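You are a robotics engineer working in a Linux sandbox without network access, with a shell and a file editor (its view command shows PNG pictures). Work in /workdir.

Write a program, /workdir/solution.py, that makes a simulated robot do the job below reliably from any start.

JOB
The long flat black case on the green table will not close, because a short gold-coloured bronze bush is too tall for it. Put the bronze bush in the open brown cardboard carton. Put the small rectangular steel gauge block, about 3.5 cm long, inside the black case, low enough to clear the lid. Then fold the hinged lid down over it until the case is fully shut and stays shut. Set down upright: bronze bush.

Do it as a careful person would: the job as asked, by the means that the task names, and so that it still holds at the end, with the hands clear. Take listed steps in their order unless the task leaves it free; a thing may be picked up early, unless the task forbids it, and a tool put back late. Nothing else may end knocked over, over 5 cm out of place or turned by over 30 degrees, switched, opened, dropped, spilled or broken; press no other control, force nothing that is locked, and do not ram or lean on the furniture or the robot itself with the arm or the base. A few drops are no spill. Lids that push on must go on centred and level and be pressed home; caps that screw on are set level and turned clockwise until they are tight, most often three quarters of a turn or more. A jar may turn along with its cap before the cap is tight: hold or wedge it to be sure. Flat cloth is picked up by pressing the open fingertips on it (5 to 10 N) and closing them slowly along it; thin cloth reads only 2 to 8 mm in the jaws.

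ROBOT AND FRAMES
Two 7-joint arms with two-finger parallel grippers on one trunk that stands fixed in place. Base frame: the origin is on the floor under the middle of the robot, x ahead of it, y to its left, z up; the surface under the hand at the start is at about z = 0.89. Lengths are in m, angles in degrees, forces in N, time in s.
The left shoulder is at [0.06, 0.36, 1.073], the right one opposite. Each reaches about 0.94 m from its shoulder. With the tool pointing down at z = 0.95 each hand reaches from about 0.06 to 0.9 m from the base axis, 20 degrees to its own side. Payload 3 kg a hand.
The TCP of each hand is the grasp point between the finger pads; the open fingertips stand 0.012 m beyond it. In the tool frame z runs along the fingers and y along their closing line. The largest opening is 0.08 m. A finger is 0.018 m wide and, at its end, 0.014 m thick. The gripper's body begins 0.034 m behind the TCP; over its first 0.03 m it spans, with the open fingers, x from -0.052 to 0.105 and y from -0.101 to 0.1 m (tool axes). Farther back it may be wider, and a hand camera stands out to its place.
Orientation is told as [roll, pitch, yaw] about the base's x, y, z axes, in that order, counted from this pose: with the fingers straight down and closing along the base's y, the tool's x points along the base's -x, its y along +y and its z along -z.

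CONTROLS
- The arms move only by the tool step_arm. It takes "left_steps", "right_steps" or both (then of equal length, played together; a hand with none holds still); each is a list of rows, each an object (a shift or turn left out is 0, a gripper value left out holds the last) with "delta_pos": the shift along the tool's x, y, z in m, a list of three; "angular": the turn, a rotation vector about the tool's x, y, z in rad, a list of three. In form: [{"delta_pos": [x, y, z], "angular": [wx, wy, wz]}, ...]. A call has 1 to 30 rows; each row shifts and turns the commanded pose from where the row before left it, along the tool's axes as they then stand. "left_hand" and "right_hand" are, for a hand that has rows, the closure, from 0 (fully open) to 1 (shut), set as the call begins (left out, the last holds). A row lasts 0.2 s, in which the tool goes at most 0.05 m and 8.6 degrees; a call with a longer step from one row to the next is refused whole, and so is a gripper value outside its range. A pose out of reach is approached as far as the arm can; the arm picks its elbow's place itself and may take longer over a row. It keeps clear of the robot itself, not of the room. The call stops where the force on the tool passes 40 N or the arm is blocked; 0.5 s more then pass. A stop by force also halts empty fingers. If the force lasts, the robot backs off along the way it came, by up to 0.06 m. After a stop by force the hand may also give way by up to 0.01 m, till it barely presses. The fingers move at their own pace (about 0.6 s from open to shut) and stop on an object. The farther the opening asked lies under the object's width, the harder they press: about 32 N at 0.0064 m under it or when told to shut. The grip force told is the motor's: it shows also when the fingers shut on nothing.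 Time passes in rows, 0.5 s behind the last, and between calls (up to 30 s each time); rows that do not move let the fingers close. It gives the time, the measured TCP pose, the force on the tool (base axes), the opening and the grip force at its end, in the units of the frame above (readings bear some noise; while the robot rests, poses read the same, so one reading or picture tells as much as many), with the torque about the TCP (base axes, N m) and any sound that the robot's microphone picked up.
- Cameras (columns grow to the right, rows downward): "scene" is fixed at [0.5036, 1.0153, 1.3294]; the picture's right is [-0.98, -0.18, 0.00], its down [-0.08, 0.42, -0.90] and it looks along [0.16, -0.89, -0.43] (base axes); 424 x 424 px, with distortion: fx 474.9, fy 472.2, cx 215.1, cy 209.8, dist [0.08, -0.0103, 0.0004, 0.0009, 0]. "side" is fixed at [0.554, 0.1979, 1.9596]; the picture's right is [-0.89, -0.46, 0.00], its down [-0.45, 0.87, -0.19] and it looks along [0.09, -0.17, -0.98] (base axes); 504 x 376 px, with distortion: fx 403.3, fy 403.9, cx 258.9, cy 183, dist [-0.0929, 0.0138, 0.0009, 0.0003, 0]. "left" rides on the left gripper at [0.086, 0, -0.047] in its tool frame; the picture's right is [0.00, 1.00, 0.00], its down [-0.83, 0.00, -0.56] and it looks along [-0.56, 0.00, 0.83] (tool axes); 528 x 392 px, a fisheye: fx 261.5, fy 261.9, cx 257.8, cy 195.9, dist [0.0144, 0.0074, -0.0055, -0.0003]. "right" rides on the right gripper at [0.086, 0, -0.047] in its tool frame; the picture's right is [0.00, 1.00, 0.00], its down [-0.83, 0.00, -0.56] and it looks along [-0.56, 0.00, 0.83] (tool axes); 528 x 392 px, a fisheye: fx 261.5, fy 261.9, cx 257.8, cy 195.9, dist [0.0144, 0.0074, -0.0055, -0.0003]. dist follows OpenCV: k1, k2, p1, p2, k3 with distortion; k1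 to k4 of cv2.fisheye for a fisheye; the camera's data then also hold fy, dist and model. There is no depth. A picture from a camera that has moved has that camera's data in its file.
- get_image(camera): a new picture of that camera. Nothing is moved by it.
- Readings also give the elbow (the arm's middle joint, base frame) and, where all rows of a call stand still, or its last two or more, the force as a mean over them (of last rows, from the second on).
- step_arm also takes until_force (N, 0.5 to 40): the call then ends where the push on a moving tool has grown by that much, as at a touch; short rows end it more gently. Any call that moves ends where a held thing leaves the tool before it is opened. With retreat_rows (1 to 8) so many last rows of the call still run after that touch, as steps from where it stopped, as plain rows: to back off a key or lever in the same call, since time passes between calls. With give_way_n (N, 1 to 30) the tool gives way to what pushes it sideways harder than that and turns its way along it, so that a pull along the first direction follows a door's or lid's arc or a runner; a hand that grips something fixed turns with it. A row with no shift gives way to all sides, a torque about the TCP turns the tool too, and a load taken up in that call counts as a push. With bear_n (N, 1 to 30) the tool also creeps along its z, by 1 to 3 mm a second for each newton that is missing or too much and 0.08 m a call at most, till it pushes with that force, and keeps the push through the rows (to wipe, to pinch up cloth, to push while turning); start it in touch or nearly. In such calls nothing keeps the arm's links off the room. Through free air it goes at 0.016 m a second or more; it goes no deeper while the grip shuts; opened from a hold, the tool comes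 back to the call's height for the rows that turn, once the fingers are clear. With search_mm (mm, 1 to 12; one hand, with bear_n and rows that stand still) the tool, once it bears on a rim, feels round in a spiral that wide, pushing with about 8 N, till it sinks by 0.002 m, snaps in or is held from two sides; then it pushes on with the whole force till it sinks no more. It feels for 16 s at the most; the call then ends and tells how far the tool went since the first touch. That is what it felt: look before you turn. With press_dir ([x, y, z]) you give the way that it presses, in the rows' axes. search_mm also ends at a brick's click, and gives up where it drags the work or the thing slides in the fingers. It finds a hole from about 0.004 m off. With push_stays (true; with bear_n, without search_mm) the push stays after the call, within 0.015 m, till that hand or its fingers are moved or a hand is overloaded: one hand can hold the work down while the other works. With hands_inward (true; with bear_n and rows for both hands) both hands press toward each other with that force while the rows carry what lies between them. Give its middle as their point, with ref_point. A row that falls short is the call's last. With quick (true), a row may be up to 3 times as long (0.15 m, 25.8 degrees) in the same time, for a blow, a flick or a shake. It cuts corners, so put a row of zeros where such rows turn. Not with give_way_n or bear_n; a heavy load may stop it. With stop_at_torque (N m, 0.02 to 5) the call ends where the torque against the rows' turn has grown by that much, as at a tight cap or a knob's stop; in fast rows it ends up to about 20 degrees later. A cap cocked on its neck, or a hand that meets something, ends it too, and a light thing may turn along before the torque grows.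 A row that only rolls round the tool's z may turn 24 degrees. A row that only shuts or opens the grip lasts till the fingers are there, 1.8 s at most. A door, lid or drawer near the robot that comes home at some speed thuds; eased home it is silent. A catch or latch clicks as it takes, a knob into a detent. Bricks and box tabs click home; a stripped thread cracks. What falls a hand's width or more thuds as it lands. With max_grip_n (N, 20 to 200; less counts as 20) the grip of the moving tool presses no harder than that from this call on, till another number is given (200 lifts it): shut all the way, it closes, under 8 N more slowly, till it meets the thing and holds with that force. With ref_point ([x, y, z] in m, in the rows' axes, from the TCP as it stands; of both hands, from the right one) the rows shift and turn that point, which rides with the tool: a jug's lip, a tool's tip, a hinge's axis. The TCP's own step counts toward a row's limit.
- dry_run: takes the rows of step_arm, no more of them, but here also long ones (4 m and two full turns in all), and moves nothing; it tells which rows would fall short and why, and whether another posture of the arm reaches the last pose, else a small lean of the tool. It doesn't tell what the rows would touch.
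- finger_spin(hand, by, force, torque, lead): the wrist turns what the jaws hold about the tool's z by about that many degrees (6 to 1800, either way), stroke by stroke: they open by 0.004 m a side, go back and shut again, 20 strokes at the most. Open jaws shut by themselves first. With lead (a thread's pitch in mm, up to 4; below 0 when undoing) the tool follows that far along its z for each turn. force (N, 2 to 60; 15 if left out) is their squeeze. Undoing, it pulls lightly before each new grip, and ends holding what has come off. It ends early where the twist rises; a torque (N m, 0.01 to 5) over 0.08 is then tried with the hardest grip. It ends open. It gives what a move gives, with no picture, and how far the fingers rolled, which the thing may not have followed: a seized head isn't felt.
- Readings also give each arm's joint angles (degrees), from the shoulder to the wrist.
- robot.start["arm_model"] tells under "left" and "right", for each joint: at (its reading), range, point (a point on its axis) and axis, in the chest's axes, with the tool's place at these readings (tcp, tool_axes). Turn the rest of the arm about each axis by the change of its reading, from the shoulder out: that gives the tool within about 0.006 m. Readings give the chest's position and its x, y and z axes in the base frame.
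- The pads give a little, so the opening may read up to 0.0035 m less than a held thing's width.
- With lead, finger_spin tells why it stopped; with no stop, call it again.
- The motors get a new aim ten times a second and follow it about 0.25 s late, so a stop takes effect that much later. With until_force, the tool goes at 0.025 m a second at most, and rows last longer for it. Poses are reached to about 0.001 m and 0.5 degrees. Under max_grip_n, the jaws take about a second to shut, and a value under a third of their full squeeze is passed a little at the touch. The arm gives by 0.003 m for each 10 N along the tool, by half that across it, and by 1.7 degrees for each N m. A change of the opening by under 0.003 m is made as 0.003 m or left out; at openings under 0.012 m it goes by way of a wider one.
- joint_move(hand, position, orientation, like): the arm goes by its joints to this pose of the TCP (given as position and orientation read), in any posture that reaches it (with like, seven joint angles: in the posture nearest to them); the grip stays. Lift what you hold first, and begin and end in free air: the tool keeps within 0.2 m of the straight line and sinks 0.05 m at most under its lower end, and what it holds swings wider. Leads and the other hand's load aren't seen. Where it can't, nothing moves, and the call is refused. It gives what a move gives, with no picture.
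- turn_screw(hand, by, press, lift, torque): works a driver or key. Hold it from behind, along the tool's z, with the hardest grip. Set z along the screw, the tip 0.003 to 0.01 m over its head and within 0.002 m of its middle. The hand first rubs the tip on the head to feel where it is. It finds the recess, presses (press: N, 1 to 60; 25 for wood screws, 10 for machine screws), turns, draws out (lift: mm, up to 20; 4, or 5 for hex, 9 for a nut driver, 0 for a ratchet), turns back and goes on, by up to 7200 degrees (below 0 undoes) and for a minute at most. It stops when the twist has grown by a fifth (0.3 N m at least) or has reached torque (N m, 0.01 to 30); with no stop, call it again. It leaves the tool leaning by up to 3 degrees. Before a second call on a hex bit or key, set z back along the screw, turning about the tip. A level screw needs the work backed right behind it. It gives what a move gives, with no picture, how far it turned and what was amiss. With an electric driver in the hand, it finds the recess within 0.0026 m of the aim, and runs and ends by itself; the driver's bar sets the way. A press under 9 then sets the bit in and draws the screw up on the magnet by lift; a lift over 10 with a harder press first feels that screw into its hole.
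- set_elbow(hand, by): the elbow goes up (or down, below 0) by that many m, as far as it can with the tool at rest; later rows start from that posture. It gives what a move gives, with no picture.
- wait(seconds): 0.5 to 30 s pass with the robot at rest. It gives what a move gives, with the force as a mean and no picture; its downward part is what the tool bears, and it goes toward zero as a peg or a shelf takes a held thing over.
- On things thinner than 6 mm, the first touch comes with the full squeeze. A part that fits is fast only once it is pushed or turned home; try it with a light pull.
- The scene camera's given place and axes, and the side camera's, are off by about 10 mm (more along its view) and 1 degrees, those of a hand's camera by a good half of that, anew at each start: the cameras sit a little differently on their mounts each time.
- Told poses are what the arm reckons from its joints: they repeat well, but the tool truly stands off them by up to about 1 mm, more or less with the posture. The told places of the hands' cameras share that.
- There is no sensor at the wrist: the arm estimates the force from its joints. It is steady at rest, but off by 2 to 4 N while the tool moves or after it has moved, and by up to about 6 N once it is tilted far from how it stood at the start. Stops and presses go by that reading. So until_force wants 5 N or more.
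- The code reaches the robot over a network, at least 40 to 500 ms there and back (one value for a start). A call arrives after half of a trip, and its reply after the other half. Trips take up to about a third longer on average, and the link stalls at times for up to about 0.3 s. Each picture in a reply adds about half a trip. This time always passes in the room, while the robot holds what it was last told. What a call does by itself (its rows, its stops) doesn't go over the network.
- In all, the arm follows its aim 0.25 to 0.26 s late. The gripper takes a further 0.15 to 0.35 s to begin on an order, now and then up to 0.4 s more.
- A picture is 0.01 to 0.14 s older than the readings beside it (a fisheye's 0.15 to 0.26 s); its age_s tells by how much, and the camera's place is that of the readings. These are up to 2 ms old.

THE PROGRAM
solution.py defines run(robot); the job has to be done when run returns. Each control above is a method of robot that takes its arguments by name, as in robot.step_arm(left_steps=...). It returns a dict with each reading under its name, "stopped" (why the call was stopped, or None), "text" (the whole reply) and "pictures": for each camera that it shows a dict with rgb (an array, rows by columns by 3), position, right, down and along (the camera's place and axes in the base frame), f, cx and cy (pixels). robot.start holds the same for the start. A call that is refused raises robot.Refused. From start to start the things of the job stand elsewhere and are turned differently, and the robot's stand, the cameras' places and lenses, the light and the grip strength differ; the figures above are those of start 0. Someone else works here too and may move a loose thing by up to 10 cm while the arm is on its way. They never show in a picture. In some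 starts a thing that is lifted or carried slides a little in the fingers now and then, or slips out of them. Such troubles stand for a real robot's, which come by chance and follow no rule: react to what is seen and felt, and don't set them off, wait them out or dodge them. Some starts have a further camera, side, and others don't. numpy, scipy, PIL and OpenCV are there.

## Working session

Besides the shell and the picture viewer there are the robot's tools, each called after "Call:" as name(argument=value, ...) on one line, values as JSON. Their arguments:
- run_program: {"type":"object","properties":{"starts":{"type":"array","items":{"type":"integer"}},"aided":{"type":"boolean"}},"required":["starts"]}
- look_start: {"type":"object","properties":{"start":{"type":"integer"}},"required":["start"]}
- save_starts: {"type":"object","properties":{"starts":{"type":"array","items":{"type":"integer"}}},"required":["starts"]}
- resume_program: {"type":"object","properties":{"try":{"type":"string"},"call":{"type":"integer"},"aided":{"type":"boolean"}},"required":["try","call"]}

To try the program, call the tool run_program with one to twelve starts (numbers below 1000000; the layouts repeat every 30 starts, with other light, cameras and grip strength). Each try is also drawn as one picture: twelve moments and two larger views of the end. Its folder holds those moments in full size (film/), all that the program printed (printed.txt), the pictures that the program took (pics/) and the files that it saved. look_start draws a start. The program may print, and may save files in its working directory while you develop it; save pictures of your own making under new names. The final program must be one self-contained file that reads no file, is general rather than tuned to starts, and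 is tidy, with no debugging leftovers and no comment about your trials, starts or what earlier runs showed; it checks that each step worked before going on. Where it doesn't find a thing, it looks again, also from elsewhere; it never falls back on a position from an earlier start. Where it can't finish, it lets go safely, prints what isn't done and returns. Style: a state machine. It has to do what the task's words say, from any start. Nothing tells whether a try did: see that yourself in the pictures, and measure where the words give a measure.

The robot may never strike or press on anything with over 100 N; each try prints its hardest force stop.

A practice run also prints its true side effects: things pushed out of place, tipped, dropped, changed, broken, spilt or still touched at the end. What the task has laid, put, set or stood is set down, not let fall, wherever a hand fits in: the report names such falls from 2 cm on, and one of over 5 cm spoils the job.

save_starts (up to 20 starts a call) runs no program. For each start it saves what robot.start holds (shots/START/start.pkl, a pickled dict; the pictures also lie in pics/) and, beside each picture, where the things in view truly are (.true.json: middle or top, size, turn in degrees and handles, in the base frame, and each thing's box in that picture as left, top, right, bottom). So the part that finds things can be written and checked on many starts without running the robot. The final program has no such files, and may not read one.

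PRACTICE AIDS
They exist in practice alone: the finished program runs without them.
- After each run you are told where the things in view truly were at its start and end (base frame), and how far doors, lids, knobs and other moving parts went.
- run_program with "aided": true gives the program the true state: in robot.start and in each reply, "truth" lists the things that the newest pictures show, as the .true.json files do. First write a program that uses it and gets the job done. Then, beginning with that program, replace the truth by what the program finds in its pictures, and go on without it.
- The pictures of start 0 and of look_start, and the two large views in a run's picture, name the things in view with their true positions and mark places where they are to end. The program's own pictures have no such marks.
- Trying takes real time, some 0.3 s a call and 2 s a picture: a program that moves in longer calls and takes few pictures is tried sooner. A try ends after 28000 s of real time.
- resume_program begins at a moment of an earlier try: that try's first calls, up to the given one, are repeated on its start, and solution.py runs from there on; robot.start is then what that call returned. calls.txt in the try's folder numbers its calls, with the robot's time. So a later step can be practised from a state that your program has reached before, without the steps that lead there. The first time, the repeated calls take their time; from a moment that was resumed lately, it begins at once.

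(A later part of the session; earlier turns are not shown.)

View /workdir/pics/a.png

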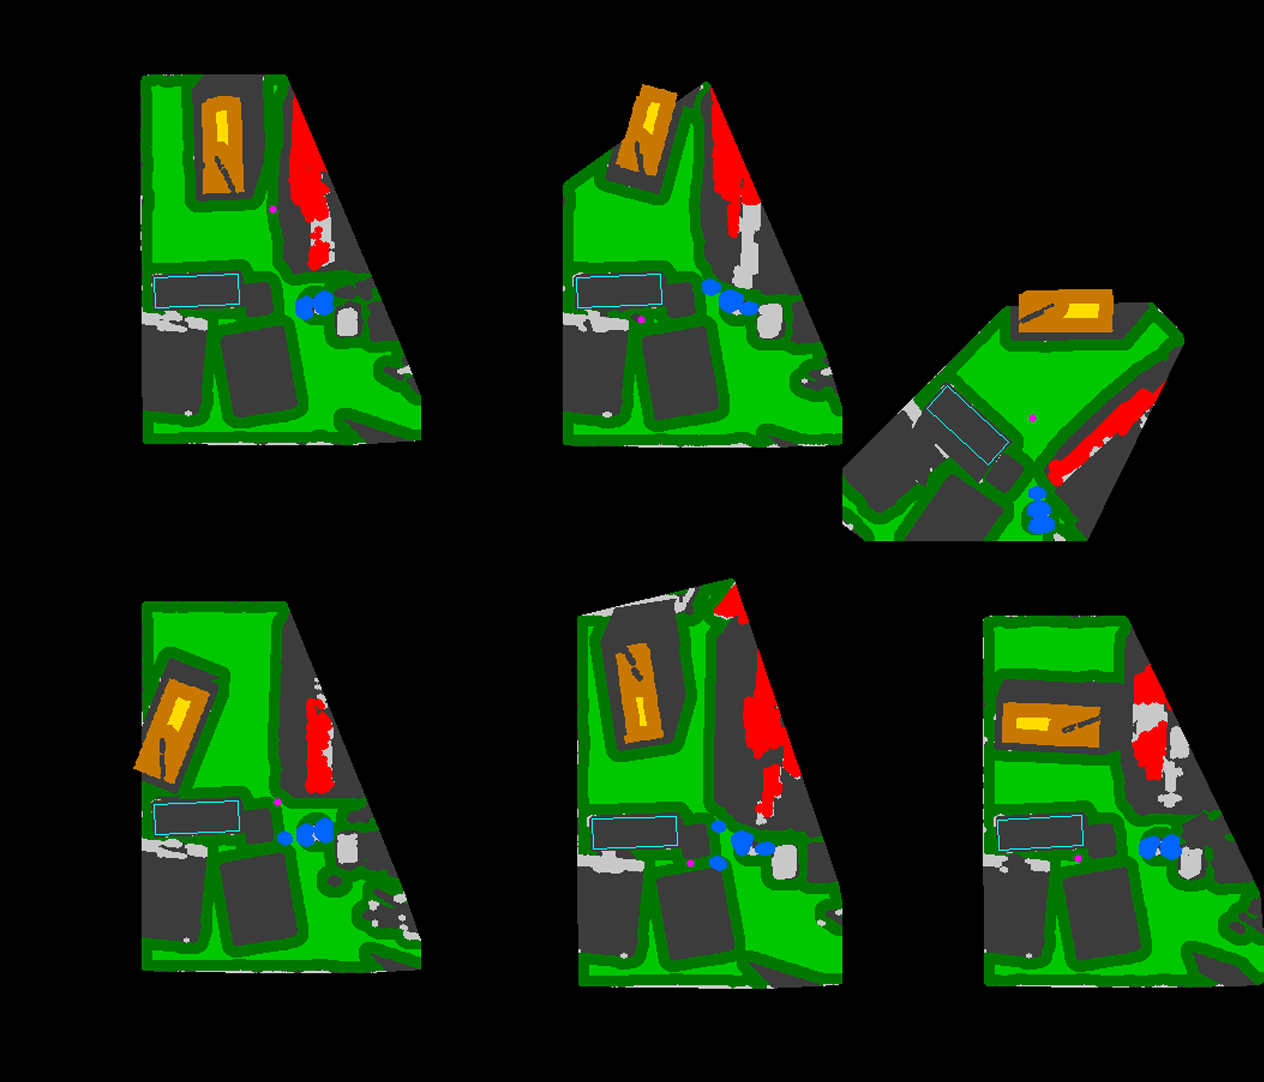

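```bash
cd /workdir && ls -la . src data && cat src/p1_head.py src/p2_view.py
```

```text
.:
total 80
drwxr-xr-x  8 agent agent 4096 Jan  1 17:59 .
drwxr-xr-x 22 root  root  4096 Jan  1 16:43 ..
-rw-r--r--  1 agent agent  835 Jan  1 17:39 camlib.py
-rw-r--r--  1 agent agent 2646 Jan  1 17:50 collect.py
drwxr-xr-x  2 agent agent 4096 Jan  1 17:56 data
-rw-r--r--  1 agent agent  797 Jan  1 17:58 dev.py
-rw-r--r--  1 agent agent 2754 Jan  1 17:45 exp_base.py
-rw-r--r--  1 agent agent  776 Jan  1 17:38 mont.py
drwxr-xr-x  2 agent agent 4096 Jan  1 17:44 pics
drwxr-xr-x 10 agent agent 4096 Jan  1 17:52 runs
drwxr-xr-x 32 agent agent 4096 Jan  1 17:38 shots
-rw-r--r--  1 agent agent 6133 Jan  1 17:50 solution.py
drwxr-xr-x  2 agent agent 4096 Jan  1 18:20 src
drwxr-xr-x  3 agent agent 4096 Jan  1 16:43 start0
-rw-r--r--  1 agent agent 1031 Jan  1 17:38 summ.py
-rw-r--r--  1 agent agent  791 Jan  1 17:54 t_cal.py
-rw-r--r--  1 agent agent  782 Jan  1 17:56 t_crop.py
-rw-r--r--  1 agent agent  767 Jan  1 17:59 t_crop2.py
-rw-r--r--  1 agent agent 1685 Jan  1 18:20 t_find.py

data:
total 46784
drwxr-xr-x 2 agent agent    4096 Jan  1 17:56 .
drwxr-xr-x 8 agent agent    4096 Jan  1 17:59 ..
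-rw-r--r-- 1 agent agent     293 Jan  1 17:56 m0.pkl
-rw-r--r-- 1 agent agent     293 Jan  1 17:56 m1.pkl
-rw-r--r-- 1 agent agent     293 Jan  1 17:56 m11.pkl
-rw-r--r-- 1 agent agent     293 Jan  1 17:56 m12.pkl
-rw-r--r-- 1 agent agent     293 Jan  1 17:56 m16.pkl
-rw-r--r-- 1 agent agent     293 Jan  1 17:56 m7.pkl
-rw-r--r-- 1 agent agent 7977875 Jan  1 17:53 s0.pkl
-rw-r--r-- 1 agent agent 7976865 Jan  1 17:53 s1.pkl
-rw-r--r-- 1 agent agent 7976473 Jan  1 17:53 s11.pkl
-rw-r--r-- 1 agent agent 7978605 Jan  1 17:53 s12.pkl
-rw-r--r-- 1 agent agent 7976359 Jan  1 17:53 s16.pkl
-rw-r--r-- 1 agent agent 7977646 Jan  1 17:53 s7.pkl

src:
total 48
drwxr-xr-x 2 agent agent  4096 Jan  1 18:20 .
drwxr-xr-x 8 agent agent  4096 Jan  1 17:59 ..
-rw-r--r-- 1 agent agent  3521 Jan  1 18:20 p1_head.py
-rw-r--r-- 1 agent agent 10968 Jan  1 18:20 p2_view.py
-rw-r--r-- 1 agent agent 12906 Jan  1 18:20 p3_things.py
-rw-r--r-- 1 agent agent  6796 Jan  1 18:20 p4_scene.py
"""Bush into the carton, gauge block into the case, lid shut.

The hand cameras are first calibrated on the table's texture. Things are then found by fitting
their outlines to several pictures, and every move is planned against a model of the hand, the
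arm's reach and the things on the table. A state machine (class Job) does the steps in order,
looks again before each one and checks it afterwards.
"""
import itertools
from dataclasses import dataclass, replace
from functools import cached_property, lru_cache

import cv2
import numpy as np
from scipy.optimize import least_squares
from scipy.spatial.transform import Rotation

SIDES = ("left", "right")
UP = np.array([0.0, 0.0, 1.0])
TABLE_Z = 0.89

# Sizes of the things, in m.
CASE_SIZE = (0.28, 0.10, 0.018)
CASE_WALL, CASE_FLOOR, LID_THICKNESS = 0.006, 0.004, 0.012
LID_OPEN = 105.0
CARTON_SIZE = (0.36, 0.17, 0.06)
CARTON_WALL, CARTON_FLOOR = 0.005, 0.003
BUSH_DIAMETER, BUSH_HEIGHT = 0.023, 0.025
BLOCK_LENGTH, BLOCK_SIDES = 0.035, (0.009, 0.014)

# The gripper, in m.
FULL_OPENING = 0.08
TIP_LENGTH, TIP_HALF_WIDTH = 0.012, 0.009


# ---------------------------------------------------------------- geometry

def unit(vector):
    return vector / np.linalg.norm(vector)


def heading(degrees):
    """The level unit vector with this azimuth."""
    angle = np.radians(degrees)
    return np.array([np.cos(angle), np.sin(angle), 0.0])


def azimuth(vector):
    return float(np.degrees(np.arctan2(vector[1], vector[0])))


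def wrap(degrees, period=360.0):
    return (degrees + period / 2) % period - period / 2


def level_axes(yaw):
    return np.column_stack([heading(yaw), heading(yaw + 90), UP])


def tool_axes(closing, lean=0.0):
    """Axes of a hand whose fingers close along a level line with the azimuth `closing`.

    The hand leans about that line, toward its camera's side if `lean` is positive.
    """
    y = heading(closing)
    angle = np.radians(lean)
    z = -np.cos(angle) * UP - np.sin(angle) * heading(closing + 90)
    return np.column_stack([np.cross(y, z), y, z])


@dataclass(frozen=True, eq=False)
class Pose:
    p: np.ndarray
    axes: np.ndarray

    def shifted(self, shift):
        return Pose(self.p + shift, self.axes)

    def backed(self, distance):
        return self.shifted(-distance * self.axes[:, 2])

    def to_base(self, points):
        return np.asarray(points) @ self.axes.T + self.p

    def to_local(self, points):
        return (np.asarray(points) - self.p) @ self.axes

    def turn_to(self, other):
        return Rotation.from_matrix(self.axes.T @ other.axes).as_rotvec()

    def toward(self, other, share):
        turn = Rotation.from_rotvec(share * self.turn_to(other)).as_matrix()
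        return Pose(self.p + share * (other.p - self.p), self.axes @ turn)


CUBE = np.array(list(itertools.product((-1.0, 1.0), repeat=3)))


@dataclass(frozen=True, eq=False)
class Box:
    pose: Pose
    half: np.ndarray

    @staticmethod
    def spanning(frame, low, high):
        """The box between two corners that are given in a frame."""
        low, high = np.array(low), np.array(high)
        return Box(Pose(frame.to_base((low + high) / 2), frame.axes), (high - low) / 2)

    def corners(self):
        return self.pose.to_base(CUBE * self.half)

    def distance(self, points):
        """Signed distance of points from the surface."""
        excess = np.abs(self.pose.to_local(points)) - self.half
        return np.linalg.norm(np.maximum(excess, 0), axis=-1) + np.minimum(excess.max(axis=-1), 0)


# ---------------------------------------------------------------- pictures

class Camera:
    """A hand's camera. `mount` is how it truly sits against its told place: turn, then shift."""

    def __init__(self):
        self.mount = np.zeros(6)


@dataclass(frozen=True, eq=False)
class Grid:
    """A level raster; its columns run along the base's x and its rows along the base's y."""
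    corner: np.ndarray
    step: float
    shape: tuple

    @staticmethod
    def around(centre, radius, step):
        count = int(2 * radius / step) + 1
        return Grid(np.asarray(centre)[:2] - radius, step, (count, count))

    def points(self, z=TABLE_Z):
        rows, columns = np.indices(self.shape)
        return self.place(np.stack([columns, rows], axis=-1), z)

    def place(self, cells, z=TABLE_Z):
        xy = self.corner + self.step * np.asarray(cells, float)
        return np.concatenate([xy, np.full(xy.shape[:-1] + (1,), z)], axis=-1)

    def cell(self, points):
        return (np.asarray(points)[..., :2] - self.corner) / self.step

    def read(self, image, points, outside=0.0):
        columns, rows = np.moveaxis(np.round(self.cell(points)).astype(int), -1, 0)
        inside = (rows >= 0) & (rows < self.shape[0]) & (columns >= 0) & (columns < self.shape[1])
        return np.where(inside, image[rows * inside, columns * inside], outside)

    def distance_to(self, mask):
        """For each cell, how far the nearest cell of a mask is, in m."""
        cells = cv2.distanceTransform((~mask).astype(np.uint8), cv2.DIST_L2, 5)
        return np.minimum(cells * self.step, 1.0)

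    def fill(self, outlines):
        """The share of each cell that convex outlines cover."""
        cover = np.zeros(self.shape, np.uint8)
        for outline in outlines:
            cells = np.clip(self.cell(outline), -4000, 4000)
            hull = cv2.convexHull(np.round(cells * 16).astype(np.int32))
            cv2.fillConvexPoly(cover, hull, 255, cv2.LINE_AA, 4)
        return cover.astype(np.float32) / 255


def ramp(values, low, high):
    """0 at `low`, 1 at `high`, straight between them."""
    return np.clip((values - low) / (high - low), 0, 1).astype(np.float32)


def disc(radius):
    return cv2.getStructuringElement(cv2.MORPH_ELLIPSE, (2 * int(radius) + 1,) * 2)


def grow(mask, cells):
    return cv2.dilate(mask.astype(np.uint8), disc(cells)) > 0


def without_specks(mask, cells):
    return cv2.morphologyEx(mask.astype(np.uint8), cv2.MORPH_OPEN, disc(cells)) > 0


class View:
    """One picture of a hand's camera, with its colours measured against the table's green."""

    def __init__(self, camera, picture, hand, opening):
        self.camera = camera
        self.lens = picture
        axes = np.column_stack([picture["right"], picture["down"], picture["along"]])
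        self.told = Pose(np.array(picture["position"]), Rotation.from_matrix(axes).as_matrix())
        self.usable = self._usable_pixels(hand, opening)

        rgb = cv2.GaussianBlur(picture["rgb"].astype(np.float32), (0, 0), 0.6) + 6
        red, green, blue = np.moveaxis(np.log(rgb), -1, 0)
        self.greenness = green - red
        self.yellowness = (red + green) / 2 - blue
        self.light = np.log(rgb.mean(axis=-1))
        table = self.usable & (self.greenness > 0.25) & (green > blue) & (self.light > np.log(70))
        if table.sum() > 2000:
            self.light = self.light - np.median(self.light[table])
            self.yellowness = self.yellowness - np.median(self.yellowness[table])
            self.greenness = self.greenness / np.median(self.greenness[table])
        else:
            self.light = self.light - np.log(140)
            self.greenness = self.greenness / 0.45

    def _usable_pixels(self, hand, opening):
        """Leaves out the lens's dark corners and the hand's own fingers and body."""
        shape = self.lens["rgb"].shape[:2]
        rows, columns = np.indices(shape)
        hidden = np.hypot(columns - self.lens["cx"], rows - self.lens["cy"]) > 0.425 * np.hypot(*shape)
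        hidden = hidden.astype(np.uint8)
        gap = opening / 2
        parts = [((-0.02, y, -0.1), (0.024, y + 0.04, -0.03)) for y in np.arange(-0.1, 0.09, 0.04)]
        for sign in (-1, 1):
            parts.append(((-0.014, sign * (gap - 0.007), -0.016), (0.014, sign * (gap + 0.02), 0.018)))
            parts.append(((-0.014, sign * (gap - 0.002), -0.036), (0.015, sign * (gap + 0.033), -0.004)))
        for low, high in parts:
            pixels = self.project(Box.spanning(hand, low, high).corners())
            cv2.fillConvexPoly(hidden, cv2.convexHull(pixels.astype(np.int32)), 1)
        return hidden == 0

    def pose(self, mount=None):
        mount = self.camera.mount if mount is None else mount
        return Pose(self.told.to_base(mount[3:]), self.told.axes @ Rotation.from_rotvec(mount[:3]).as_matrix())

    def project(self, points):
        local = self.pose().to_local(points)
        off_axis = np.hypot(local[..., 0], local[..., 1]) + 1e-9
        angle = np.minimum(np.arctan2(off_axis, local[..., 2]), 1.6)
        bent = angle * np.polyval([*self.lens["dist"][3::-1], 1.0], angle ** 2)
        focal = np.array([self.lens["f"], self.lens["fy"]])
        return local[..., :2] * (bent / off_axis)[..., None] * focal + [self.lens["cx"], self.lens["cy"]]

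    def cast(self, points, z=TABLE_Z):
        """Where the lines of sight through points meet a level plane."""
        eye = self.pose().p
        rays = np.asarray(points) - eye
        return eye + rays * ((eye[2] - z) / np.maximum(-rays[..., 2:], 1e-3))

    def rectify(self, grid, *images, z=TABLE_Z):
        """Which cells of a level plane the picture shows, and the images as they fall on them."""
        pixels = self.project(grid.points(z)).astype(np.float32)
        usable, *planes = (cv2.remap(image.astype(np.float32), pixels, None, cv2.INTER_LINEAR)
                           for image in (self.usable, *images))
        return usable > 0.99, *planes

    def covered_by(self, grid, solids, z=TABLE_Z):
        """The share of each cell that convex solids, given by their corners, hide."""
        return grid.fill([self.cast(corners, z) for corners in solids])

    # How much each pixel looks like a material, from 0 to 1.

    def green(self):
        return ramp(self.greenness, 0.35, 0.7) * ramp(self.light, -1.2, -0.9)

    def grey(self):
        return (ramp(self.greenness, 0.55, 0.3) * ramp(self.greenness, -0.65, -0.4)
                * ramp(self.yellowness, 0.19, 0.09) * ramp(self.yellowness, -0.5, -0.35))

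    def black(self):
        """Dark green counts half: it may be a shadow, or a glossy wall that mirrors the table."""
        dark = ramp(self.light, -0.65, -0.95) * (0.5 + 0.5 * ramp(self.greenness, 0.8, 0.45))
        return np.maximum(dark * ramp(self.greenness, -1.1, -0.7), self.grey() * ramp(self.light, 0.15, -0.15))

    def brown(self):
        return ramp(self.yellowness, 0.25, 0.45) * ramp(self.greenness, 0.15, -0.1)

    def paper(self):
        return self.grey() * ramp(self.light, -0.15, 0.1)

    def blue(self):
        return ramp(self.yellowness, -0.25, -0.4) * ramp(self.light, -0.9, -0.6)

    def gold(self):
        return ramp(self.yellowness, 0.25, 0.5) * ramp(self.greenness, 0.6, 0.35) * ramp(self.greenness, -1.9, -1.5)


def match_spots(first, second, slack):
    """Pairs of table points at which two views put the same spot, at most `slack` m apart."""
    grid = Grid.around((first.pose().p + second.pose().p) / 2, 0.36, 0.0015)
    half, reach = 11, int(slack / grid.step)
    textures, shared = [], np.ones(grid.shape, bool)
    for view in (first, second):
        seen, greenness, flat = view.rectify(grid, view.greenness, view.green() + ramp(view.light, -0.1, 0.1))
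        eye = view.pose().p
        steep = np.linalg.norm(grid.points()[..., :2] - eye[:2], axis=-1) < 1.5 * (eye[2] - TABLE_Z)
        mostly_green = cv2.blur(greenness, (2 * half + 1, 2 * half + 1)) > 0.45
        shared &= steep & mostly_green & ~grow(~seen | (flat < 0.3) | (greenness < -0.25), half + 2)
        textures.append(cv2.GaussianBlur(greenness, (0, 0), 1.2))
    spots = cv2.goodFeaturesToTrack(textures[0], 60, 0.002, 10, mask=shared.astype(np.uint8), blockSize=7)
    pairs = []
    for column, row in np.zeros((0, 2), int) if spots is None else spots[:, 0].astype(int):
        span = half + reach
        if min(column, row) < span or max(column, row) >= grid.shape[0] - span:
            continue
        patch = textures[0][row - half:row + half + 1, column - half:column + half + 1]
        field = textures[1][row - span:row + span + 1, column - span:column + span + 1]
        fit = cv2.matchTemplate(field, patch, cv2.TM_CCOEFF_NORMED)
        _, best, _, (x, y) = cv2.minMaxLoc(fit)
        if best > 0.7 and 0 < x < 2 * reach and 0 < y < 2 * reach:
            fine = [(a - c) / min(2 * (a - 2 * b + c), -1e-6) for a, b, c in (fit[y, x - 1:x + 2], fit[y - 1:y + 2, x])]
            pairs.append(grid.place([(column, row), (column + x - reach + fine[0], row + y - reach + fine[1])]))
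    return np.array(pairs).reshape(-1, 2, 3)


def calibrate(views):
    """Sets the cameras' mounts so that the views agree on where the table's spots are.

    Returns how far off a place seen by each camera may still be, in m.
    """
    cameras = list(dict.fromkeys(view.camera for view in views))
    usual = np.tile([0.01, 0.01, 0.01, 0.005, 0.005, 0.005], len(cameras))
    noise = 0.0008

    def landing(view, rays, mounts):
        eye = view.pose(mounts.reshape(-1, 6)[cameras.index(view.camera)])
        rays = rays @ eye.axes.T
        return eye.p[:2] + rays[:, :2] * (TABLE_Z - eye.p[2]) / rays[:, 2:]

    def misfit(mounts, matches, tolerance):
        terms = [mounts / usual]
        for first, first_rays, second, second_rays in matches:
            gaps = landing(first, first_rays, mounts) - landing(second, second_rays, mounts)
            size = np.sum(gaps ** 2, axis=1, keepdims=True) / tolerance ** 2 + 1e-12
            terms.append((gaps * np.sqrt(np.log1p(size) / size) / noise).ravel())
        return np.concatenate(terms)

    mounts = np.concatenate([camera.mount for camera in cameras])
    for slack, tolerances in ((0.03, (0.01, 0.003)), (0.006, (0.001,))):
        matches = []
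        for first, second in itertools.combinations(views, 2):
            pairs = match_spots(first, second, slack)
            matches.append((first, first.pose().to_local(pairs[:, 0]), second, second.pose().to_local(pairs[:, 1])))
        for tolerance in tolerances:
            result = least_squares(misfit, mounts, x_scale=usual, args=(matches, tolerance))
            mounts = result.x
        for camera, mount in zip(cameras, mounts.reshape(-1, 6)):
            camera.mount = mount
    spread = np.sqrt(np.diag(np.linalg.inv(result.jac.T @ result.jac))).reshape(-1, 6)
    return {camera: float(np.linalg.norm(row[3:])) for camera, row in zip(cameras, spread)}
```

```bash
cd /workdir && cat src/p3_things.py src/p4_scene.py
```

```text
# ---------------------------------------------------------------- the things

@dataclass(frozen=True)
class Thing:
    x: float
    y: float
    yaw: float

    @property
    def frame(self):
        """On the table under the thing's middle, with x along its length."""
        return Pose(np.array([self.x, self.y, TABLE_Z]), level_axes(self.yaw))

    def gap_to(self, other):
        return float(np.hypot(self.x - other.x, self.y - other.y))


@dataclass(frozen=True)
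class Container(Thing):
    def body(self):
        length, width, height = self.size
        return Box.spanning(self.frame, (-length / 2, -width / 2, 0), (length / 2, width / 2, height))

    def solids(self):
        return [self.body().corners()]

    def walls(self):
        x, y, height = self.size[0] / 2, self.size[1] / 2, self.size[2]
        return [Box.spanning(self.frame, (*low, 0), (*high, height)) for low, high in (
            ((-x, -y), (x, self.wall - y)), ((-x, y - self.wall), (x, y)),
            ((-x, -y), (self.wall - x, y)), ((x - self.wall, -y), (x, y)))]

    def depth_inside(self, points):
        """How far points lie inside the walls, seen from above."""
        local = np.abs(self.frame.to_local(points))[..., :2]
        return np.min(np.array(self.size[:2]) / 2 - self.wall - local, axis=-1)

    def holds(self, thing):
        return bool(self.depth_inside(thing.frame.p) > 0)


@dataclass(frozen=True)
class Carton(Container):
    size, wall, floor = CARTON_SIZE, CARTON_WALL, TABLE_Z + CARTON_FLOOR


@dataclass(frozen=True)
class Case(Container):
    """Its frame's y points from the hinge to the front; `lid` is the lid's angle, 0 when shut."""
    lid: float = LID_OPEN
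    size, wall, floor = CASE_SIZE, CASE_WALL, TABLE_Z + CASE_FLOOR

    @property
    def lid_frame(self):
        """At the middle of the hinge, with y toward the lid's free edge and z out of its top."""
        tilt = Rotation.from_euler("x", self.lid, degrees=True).as_matrix()
        return Pose(self.frame.to_base((0, -self.size[1] / 2, self.size[2])), self.frame.axes @ tilt)

    def slab(self):
        length, width, _ = self.size
        return Box.spanning(self.lid_frame, (-length / 2, 0, 0), (length / 2, width, LID_THICKNESS))

    def tab(self):
        length, width, _ = self.size
        return Box.spanning(self.lid_frame, (length / 2, 0.3 * width, 0.002), (length / 2 + 0.016, 0.7 * width, 0.01))

    def solids(self):
        return [self.body().corners(), self.slab().corners()]


@dataclass(frozen=True)
class Block(Thing):
    """The gauge block, lying on one of its long faces."""
    floor: float = TABLE_Z
    height: float = BLOCK_SIDES[1]
    name, material = "gauge block", staticmethod(View.grey)
    bulk, gaps = 0.01, 0.002    # radii: of a disc that is too wide for it, and of gaps in its colour

    @property
    def width(self):
        return sum(BLOCK_SIDES) - self.height

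    def solids(self):
        x, y, z = BLOCK_LENGTH / 2, self.width / 2, self.floor - TABLE_Z
        return [Box.spanning(self.frame, (-x, -y, z), (x, y, z + self.height)).corners()]

    def face(self):
        """The part that has the thing's own colour: the sides only mirror the table."""
        return [self.solids()[0][1::2]]

    def postures(self):
        return [replace(self, yaw=yaw, height=height) for height in BLOCK_SIDES[::-1] for yaw in range(0, 180, 20)]


@dataclass(frozen=True)
class Bush(Thing):
    """The bronze bush; when it lies on its side, `yaw` is the azimuth of its axis."""
    floor: float = TABLE_Z
    upright: bool = True
    name, material = "bronze bush", staticmethod(View.gold)
    bulk, gaps = 0.017, 0.009

    @property
    def height(self):
        return BUSH_HEIGHT if self.upright else BUSH_DIAMETER

    def solids(self):
        ring = [BUSH_DIAMETER / 2 * heading(angle) + end * BUSH_HEIGHT / 2 * UP
                for end in (-1, 1) for angle in range(0, 360, 20)]
        local = np.array(ring) if self.upright else np.array(ring)[:, ::-1]
        return [self.frame.to_base(local + (self.floor - TABLE_Z + self.height / 2) * UP)]

    def face(self):
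        return self.solids()

    def postures(self):
        return [replace(self, upright=True)] + [replace(self, yaw=yaw, upright=False) for yaw in range(0, 180, 30)]


# ---------------------------------------------------------------- finding them

def climb(thing, score, steps, rounds):
    """Changes the fields named in `steps` for as long as the score grows, in ever finer steps."""
    best = score(thing)
    for scale in 0.5 ** np.arange(rounds):
        for _ in range(12):
            before = best
            for field, step in steps.items():
                for change in (step * scale, -step * scale):
                    trial = replace(thing, **{field: getattr(thing, field) + change})
                    value = score(trial)
                    if value > best:
                        thing, best = trial, value
                        break
            if best == before:
                break
    return thing, best


def workspace(step):
    return Grid.around((0.5, 0.0), 0.9, step)


def rectangles(views, material, size, count=3):
    """The likeliest places (x, y, yaw) of a box of this size and material."""
    grid = workspace(0.006)
    least = np.full(grid.shape, 2.0, np.float32)
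    for view in views:
        seen, share = view.rectify(grid, material(view), z=TABLE_Z + size[2] / 2)
        least = np.where(seen, np.minimum(least, share), least)
    votes = np.where(least > 1, 0, 2 * least - 1).astype(np.float32)
    around = Grid.around((0, 0), 0.27, grid.step).points(0)
    best, best_yaw = np.full(grid.shape, -1.0), np.zeros(grid.shape)
    for yaw in range(0, 180, 6):
        beyond = np.max(np.abs(around @ level_axes(yaw))[..., :2] - np.array(size[:2]) / 2, axis=-1)
        inner, outer = beyond < 0, (beyond > 0.006) & (beyond < 0.036)
        score = cv2.filter2D(votes, -1, (inner / inner.sum() - outer / outer.sum()).astype(np.float32))
        best_yaw[score > best] = yaw
        best = np.maximum(best, score)
    return [(*grid.place(cell)[:2], best_yaw[cell[1], cell[0]]) for cell in peaks(best, count, 15, 0.5)]


def peaks(image, count, spacing, least):
    """The (column, row) of an image's highest peaks."""
    image, found = image.astype(np.float32), []
    while len(found) < count:
        _, height, _, cell = cv2.minMaxLoc(image)
        if height < least:
            break
        found.append(cell)
        cv2.circle(image, cell, spacing, -1.0, -1)
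    return found


def fit_container(guess, views, material, steps, in_front=()):
    """Fits a container's outline to the pictures.

    Returns it with a score: how much more of the material lies inside the outline than around it.
    """
    corners = np.vstack(guess.solids())
    z = corners[:, 2].max()
    maps = []
    for view in views:
        if view.pose().p[2] > z + 0.04:
            outline = view.cast(corners, z)[:, :2]
            radius = np.ptp(outline, axis=0).max() / 2 + 0.05
            grid = Grid.around((outline.min(axis=0) + outline.max(axis=0)) / 2, radius, radius / 130)
            seen, share = view.rectify(grid, material(view), z=z)
            weight = seen * (1 - view.covered_by(grid, in_front, z))
            maps.append((view, grid, weight, weight * (2 * share - 1)))

    def agreement(thing):
        solids = thing.solids()
        return sum(float(np.vdot(view.covered_by(grid, solids, z), votes)) for view, grid, _, votes in maps)

    thing, _ = climb(guess, agreement, steps, 5)
    sums = np.zeros((2, 2))
    for view, grid, weight, votes in maps:
        inner = view.covered_by(grid, thing.solids(), z) > 0.5
        for row, region in zip(sums, (inner, grow(inner, 8) & ~grow(inner, 2))):
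            row += votes[region].sum(), weight[region].sum()
    means = sums[:, 0] / (sums[:, 1] + 300)
    return thing, float(means[0] - means[1]) / 2


def fit_case(guess, views, in_front=()):
    return fit_container(guess, views, View.black, dict(x=0.008, y=0.008, yaw=3.0, lid=6.0), in_front)


def fit_carton(guess, views, in_front=()):
    return fit_container(guess, views, View.brown, dict(x=0.008, y=0.008, yaw=3.0), in_front)


def best_of(fits, least):
    thing, score = max(fits, key=lambda fit: fit[1], default=(None, 0.0))
    return thing if score > least else None


def find_case(views):
    guesses = [Case(x, y, yaw + turn, lid) for x, y, yaw in rectangles(views, View.black, CASE_SIZE, 2)
               for turn in (0, 180) for lid in (LID_OPEN,)]
    return best_of([fit_case(guess, views) for guess in guesses], 0.4)


def find_carton(views, in_front=()):
    guesses = [Carton(*place) for place in rectangles(views, View.brown, CARTON_SIZE, 2)]
    return best_of([fit_carton(guess, views, in_front) for guess in guesses], 0.6)


def sharpness(view, points):
    """How well a view shows level things at these points, from 0 to 1."""
    sight = view.pose().p - points
    return np.clip(0.25 * sight[..., 2] / np.sum(sight ** 2, axis=-1), 0, 1) ** 2


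def standing_out(view, grid, z, part):
    """Which cells the view shows, and how much each belongs to a small patch of the part's material."""
    seen, share, *channels = view.rectify(grid, part.material(view), view.greenness / 0.7, view.light / 0.7,
                                          view.yellowness / 0.5, z=z)
    brush = disc(part.bulk / grid.step)
    contrast = np.zeros(grid.shape, np.float32)
    for channel in channels:
        ground = [cv2.morphologyEx(cv2.morphologyEx(channel, first, brush), second, brush)
                  for first, second in itertools.permutations((cv2.MORPH_OPEN, cv2.MORPH_CLOSE))]
        contrast += (channel - sum(ground) / 2) ** 2
    share = seen * share * ramp(np.sqrt(contrast), 0.3, 0.8)
    return seen, cv2.morphologyEx(share, cv2.MORPH_CLOSE, disc(part.gaps / grid.step))


def fit_part(guess, views, in_front, any_posture=True):
    """Fits a small part to the pictures. Returns it with a score from 0 to 1."""
    z = guess.floor + guess.height
    grid = Grid.around(guess.frame.p, 0.065, 0.001)
    maps = []
    for view in views:
        open_sight = view.rectify(grid, z=z)[0] * (1 - view.covered_by(grid, in_front, z))
        inner = view.covered_by(grid, guess.face(), z)
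        if np.vdot(inner, open_sight) > 0.7 * inner.sum():
            share = standing_out(view, grid, z, guess)[1] * open_sight
            maps.append((view, float(sharpness(view, guess.frame.p)), open_sight, share))
    total = sum(weight for _, weight, _, _ in maps)
    if total < 0.05:
        return guess, 0.0

    def overlap(part):
        """The overlap of the part's face and the cells that stand out, over their union nearby."""
        face, solids, value = part.face(), part.solids(), 0.0
        for view, weight, open_sight, share in maps:
            inner = view.covered_by(grid, face, z) * open_sight
            whole = view.covered_by(grid, solids, z)
            around = np.minimum(4 * cv2.blur(whole, (17, 17)), 1) * (1 - whole)
            value += weight * np.vdot(inner, share) / (inner.sum() + np.vdot(around, share) + 1)
        return float(value / total)

    def spill(part, direction):
        """How much the patch goes on beyond the part in a direction, as it does on a longer thing."""
        shift = 0.011 * heading(part.yaw + direction)
        beyond, value = replace(part, x=part.x + shift[0], y=part.y + shift[1]), 0.0
        for view, weight, open_sight, share in maps:
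            strip = view.covered_by(grid, beyond.face(), z) * ~grow(view.covered_by(grid, part.solids(), z) > 0, 2)
            value += weight * np.vdot(strip, share) / (np.vdot(strip, open_sight) + 10)
        return float(value / total)

    starts = sorted(guess.postures(), key=overlap)[-3:] if any_posture else [guess]
    part, score = max((climb(start, overlap, dict(x=0.003, y=0.003, yaw=10.0), 4) for start in starts),
                      key=lambda fit: fit[1])
    return part, score * (1 - max(spill(part, direction) for direction in range(0, 360, 45)) ** 2)


def spot_parts(part, views, grid, allowed, in_front, count):
    """Places among the allowed cells where such a part may lie, the likeliest first."""
    z = part.floor + part.height
    votes, weights = np.zeros(grid.shape, np.float32), np.full(grid.shape, 0.05, np.float32)
    for view in views:
        seen, share = standing_out(view, grid, z, part)
        weight = seen * (1 - view.covered_by(grid, in_front, z)) * sharpness(view, grid.points(z))
        votes += weight * share
        weights += weight
    mean = votes / weights
    blobs = cv2.GaussianBlur(mean, (0, 0), 0.005 / grid.step) - cv2.GaussianBlur(mean, (0, 0), 0.016 / grid.step)
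    places = [grid.place(cell) for cell in peaks(blobs * allowed, count, int(0.025 / grid.step), 0.05)]
    return [replace(part, x=x, y=y) for x, y, _ in places]


# ---------------------------------------------------------------- the scene

def mean_over(views, grid, material, in_front=(), z=TABLE_Z):
    """A material's share of each cell, as the mean over the views that show it, and their number."""
    votes, weights, count = (np.zeros(grid.shape, np.float32) for _ in range(3))
    for view in views:
        seen, share = view.rectify(grid, material(view), z=z)
        seen &= ~grow(view.covered_by(grid, in_front, z) > 0, 1)
        weight = seen * sharpness(view, grid.points(z))
        votes += weight * share
        weights += weight
        count += seen
    return votes / (weights + 1e-6), count


@dataclass(frozen=True, eq=False)
class Table:
    """A map of the table: its top, the bare part of it, and the clutter that stands on it."""
    grid: Grid
    top: np.ndarray
    green: np.ndarray
    room: np.ndarray        # how far each cell is from anything but bare table
    clutter: list           # pairs of a height and each cell's distance from things that high

    @staticmethod
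    def seen_in(views, in_front):
        grid = workspace(0.004)
        green, count = mean_over(views, grid, View.green, in_front)
        _, labels, sizes, _ = cv2.connectedComponentsWithStats(without_specks(green > 0.6, 2).astype(np.uint8))
        widest = labels == 1 + np.argmax(sizes[1:, cv2.CC_STAT_AREA]) if len(sizes) > 1 else labels > 0
        top = np.zeros(grid.shape, bool)
        if widest.any():
            top = grid.fill([grid.place(np.argwhere(widest)[:, ::-1])]) > 0.5
        known = top & (count > 0)

        def flat(view):
            return np.maximum(ramp(view.greenness, 0.45, 0.75), view.paper())

        low = known & without_specks(mean_over(views, grid, flat, in_front)[0] < 0.35, 2)
        dark = known & without_specks(mean_over(views, grid, View.black, in_front)[0] > 0.68, 3)
        bottle = np.zeros(grid.shape, bool)
        for height in (0.09, 0.12, 0.15):
            blue, count = mean_over(views, grid, View.blue, z=TABLE_Z + height)
            bottle |= without_specks((blue > 0.6) & (count > 1), 2)
        dark = largest_only(dark, 0.006 / grid.step ** 2)
        clutter = [(0.025, grid.distance_to(low)), (0.09, grid.distance_to(dark)),
                   (0.22, grid.distance_to(grow(bottle, 3)))]
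        return Table(grid, top, green, grid.distance_to(without_specks(green < 0.5, 3) | ~known), clutter)


def largest_only(mask, least):
    """The connected patches of a mask that have at least so many cells."""
    _, labels, sizes, _ = cv2.connectedComponentsWithStats(mask.astype(np.uint8))
    return mask & (sizes[labels, cv2.CC_STAT_AREA] >= least)


@dataclass(frozen=True, eq=False)
class Scene:
    table: Table
    case: Case
    carton: Carton

    @cached_property
    def boxes(self):
        return [*self.case.walls(), self.case.slab(), self.case.tab(), *self.carton.walls()]

    def with_lid(self, angle):
        return replace(self, case=replace(self.case, lid=angle))

    def container_of(self, part):
        return next((box for box in (self.case, self.carton) if box.holds(part)), None)

    def in_front(self, container):
        """What may hide a part that lies in this container, or on the table if it is None."""
        lid = [self.case.slab().corners(), self.case.tab().corners()]
        if container is None:
            return [*lid, self.case.body().corners(), self.carton.body().corners()]
        other = self.carton if container is self.case else self.case
        return [*lid, other.body().corners(), *(wall.corners() for wall in container.walls())]

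    def clearance(self, points, radii, fingers, ignore=None):
        """The least gap between balls and the things. Fingers may come close to the ground."""
        gaps = np.min([box.distance(points) for box in self.boxes if box is not ignore], axis=0)
        height = points[..., 2] - TABLE_Z
        for top, distance in self.table.clutter:
            aside = self.table.grid.read(distance, points, 1.0)
            gaps = np.minimum(gaps, np.where(aside > 0, np.hypot(aside, np.maximum(height - top, 0)), height - top))
        ground = np.where(self.carton.depth_inside(points) > 0, 0.022, 0.002)
        gaps = np.minimum(gaps, height + np.where(fingers, 0.02, -ground))
        return float(np.min(gaps - radii))

    def in_sight(self, eye, point):
        """Whether the line from a camera to a point passes all things."""
        line = point + np.linspace(0.015, 0.17, 30)[:, None] * unit(eye - point)
        return min(box.distance(line).min() for box in self.boxes) > 0.006

    def search(self, kind, views, container, near=None):
        """Fits of a kind of part in a container, or on the table if that is None; the best first."""
        if near is not None:
            grid = Grid.around(near.frame.p, 0.16, 0.002)
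        else:
            grid = Grid.around(container.frame.p, 0.22, 0.002) if container else workspace(0.003)
        points, in_front = grid.points(), self.in_front(container)
        if container:
            allowed = container.depth_inside(points) > 0.002
        else:
            outside = np.maximum(self.case.depth_inside(points), self.carton.depth_inside(points)) < -0.008
            nearby_green = cv2.blur(self.table.green, (15, 15))
            allowed = (outside & self.table.grid.read(grow(self.table.top, 3), points, False)
                       & (self.table.grid.read(self.table.clutter[1][1], points, 1.0) > 0))
            allowed = allowed * (0.5 + 0.5 * ramp(self.table.grid.read(nearby_green, points), 0.2, 0.5))
        sample = kind(0, 0, 0, container.floor if container else TABLE_Z)
        guesses = spot_parts(sample, views, grid, allowed, in_front, 3 if container or near else 6)
        return sorted((fit_part(guess, views, in_front) for guess in guesses), key=lambda fit: -fit[1])

    def free_floor(self, views):
        """A grid over the carton and how far each cell is from its walls and from what lies in it."""
        grid = Grid.around(self.carton.frame.p, 0.21, 0.003)
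        inside = self.carton.depth_inside(grid.points()) > 0
        z, in_front = self.carton.floor + 0.008, self.in_front(self.carton)

        def cardboard(view):
            seen, greenness, yellowness = view.rectify(grid, view.greenness, view.yellowness, z=z)
            floor = seen & inside & (view.covered_by(grid, in_front, z) == 0)
            if not floor.any():
                return view.brown()
            return (ramp(np.abs(view.greenness - np.median(greenness[floor])), 0.7, 0.4)
                    * ramp(np.abs(view.yellowness - np.median(yellowness[floor])), 0.4, 0.2))

        plain = mean_over(views, grid, cardboard, in_front, z)[0] > 0.6
        return grid, grid.distance_to(without_specks(~plain, 1) | ~inside)
```

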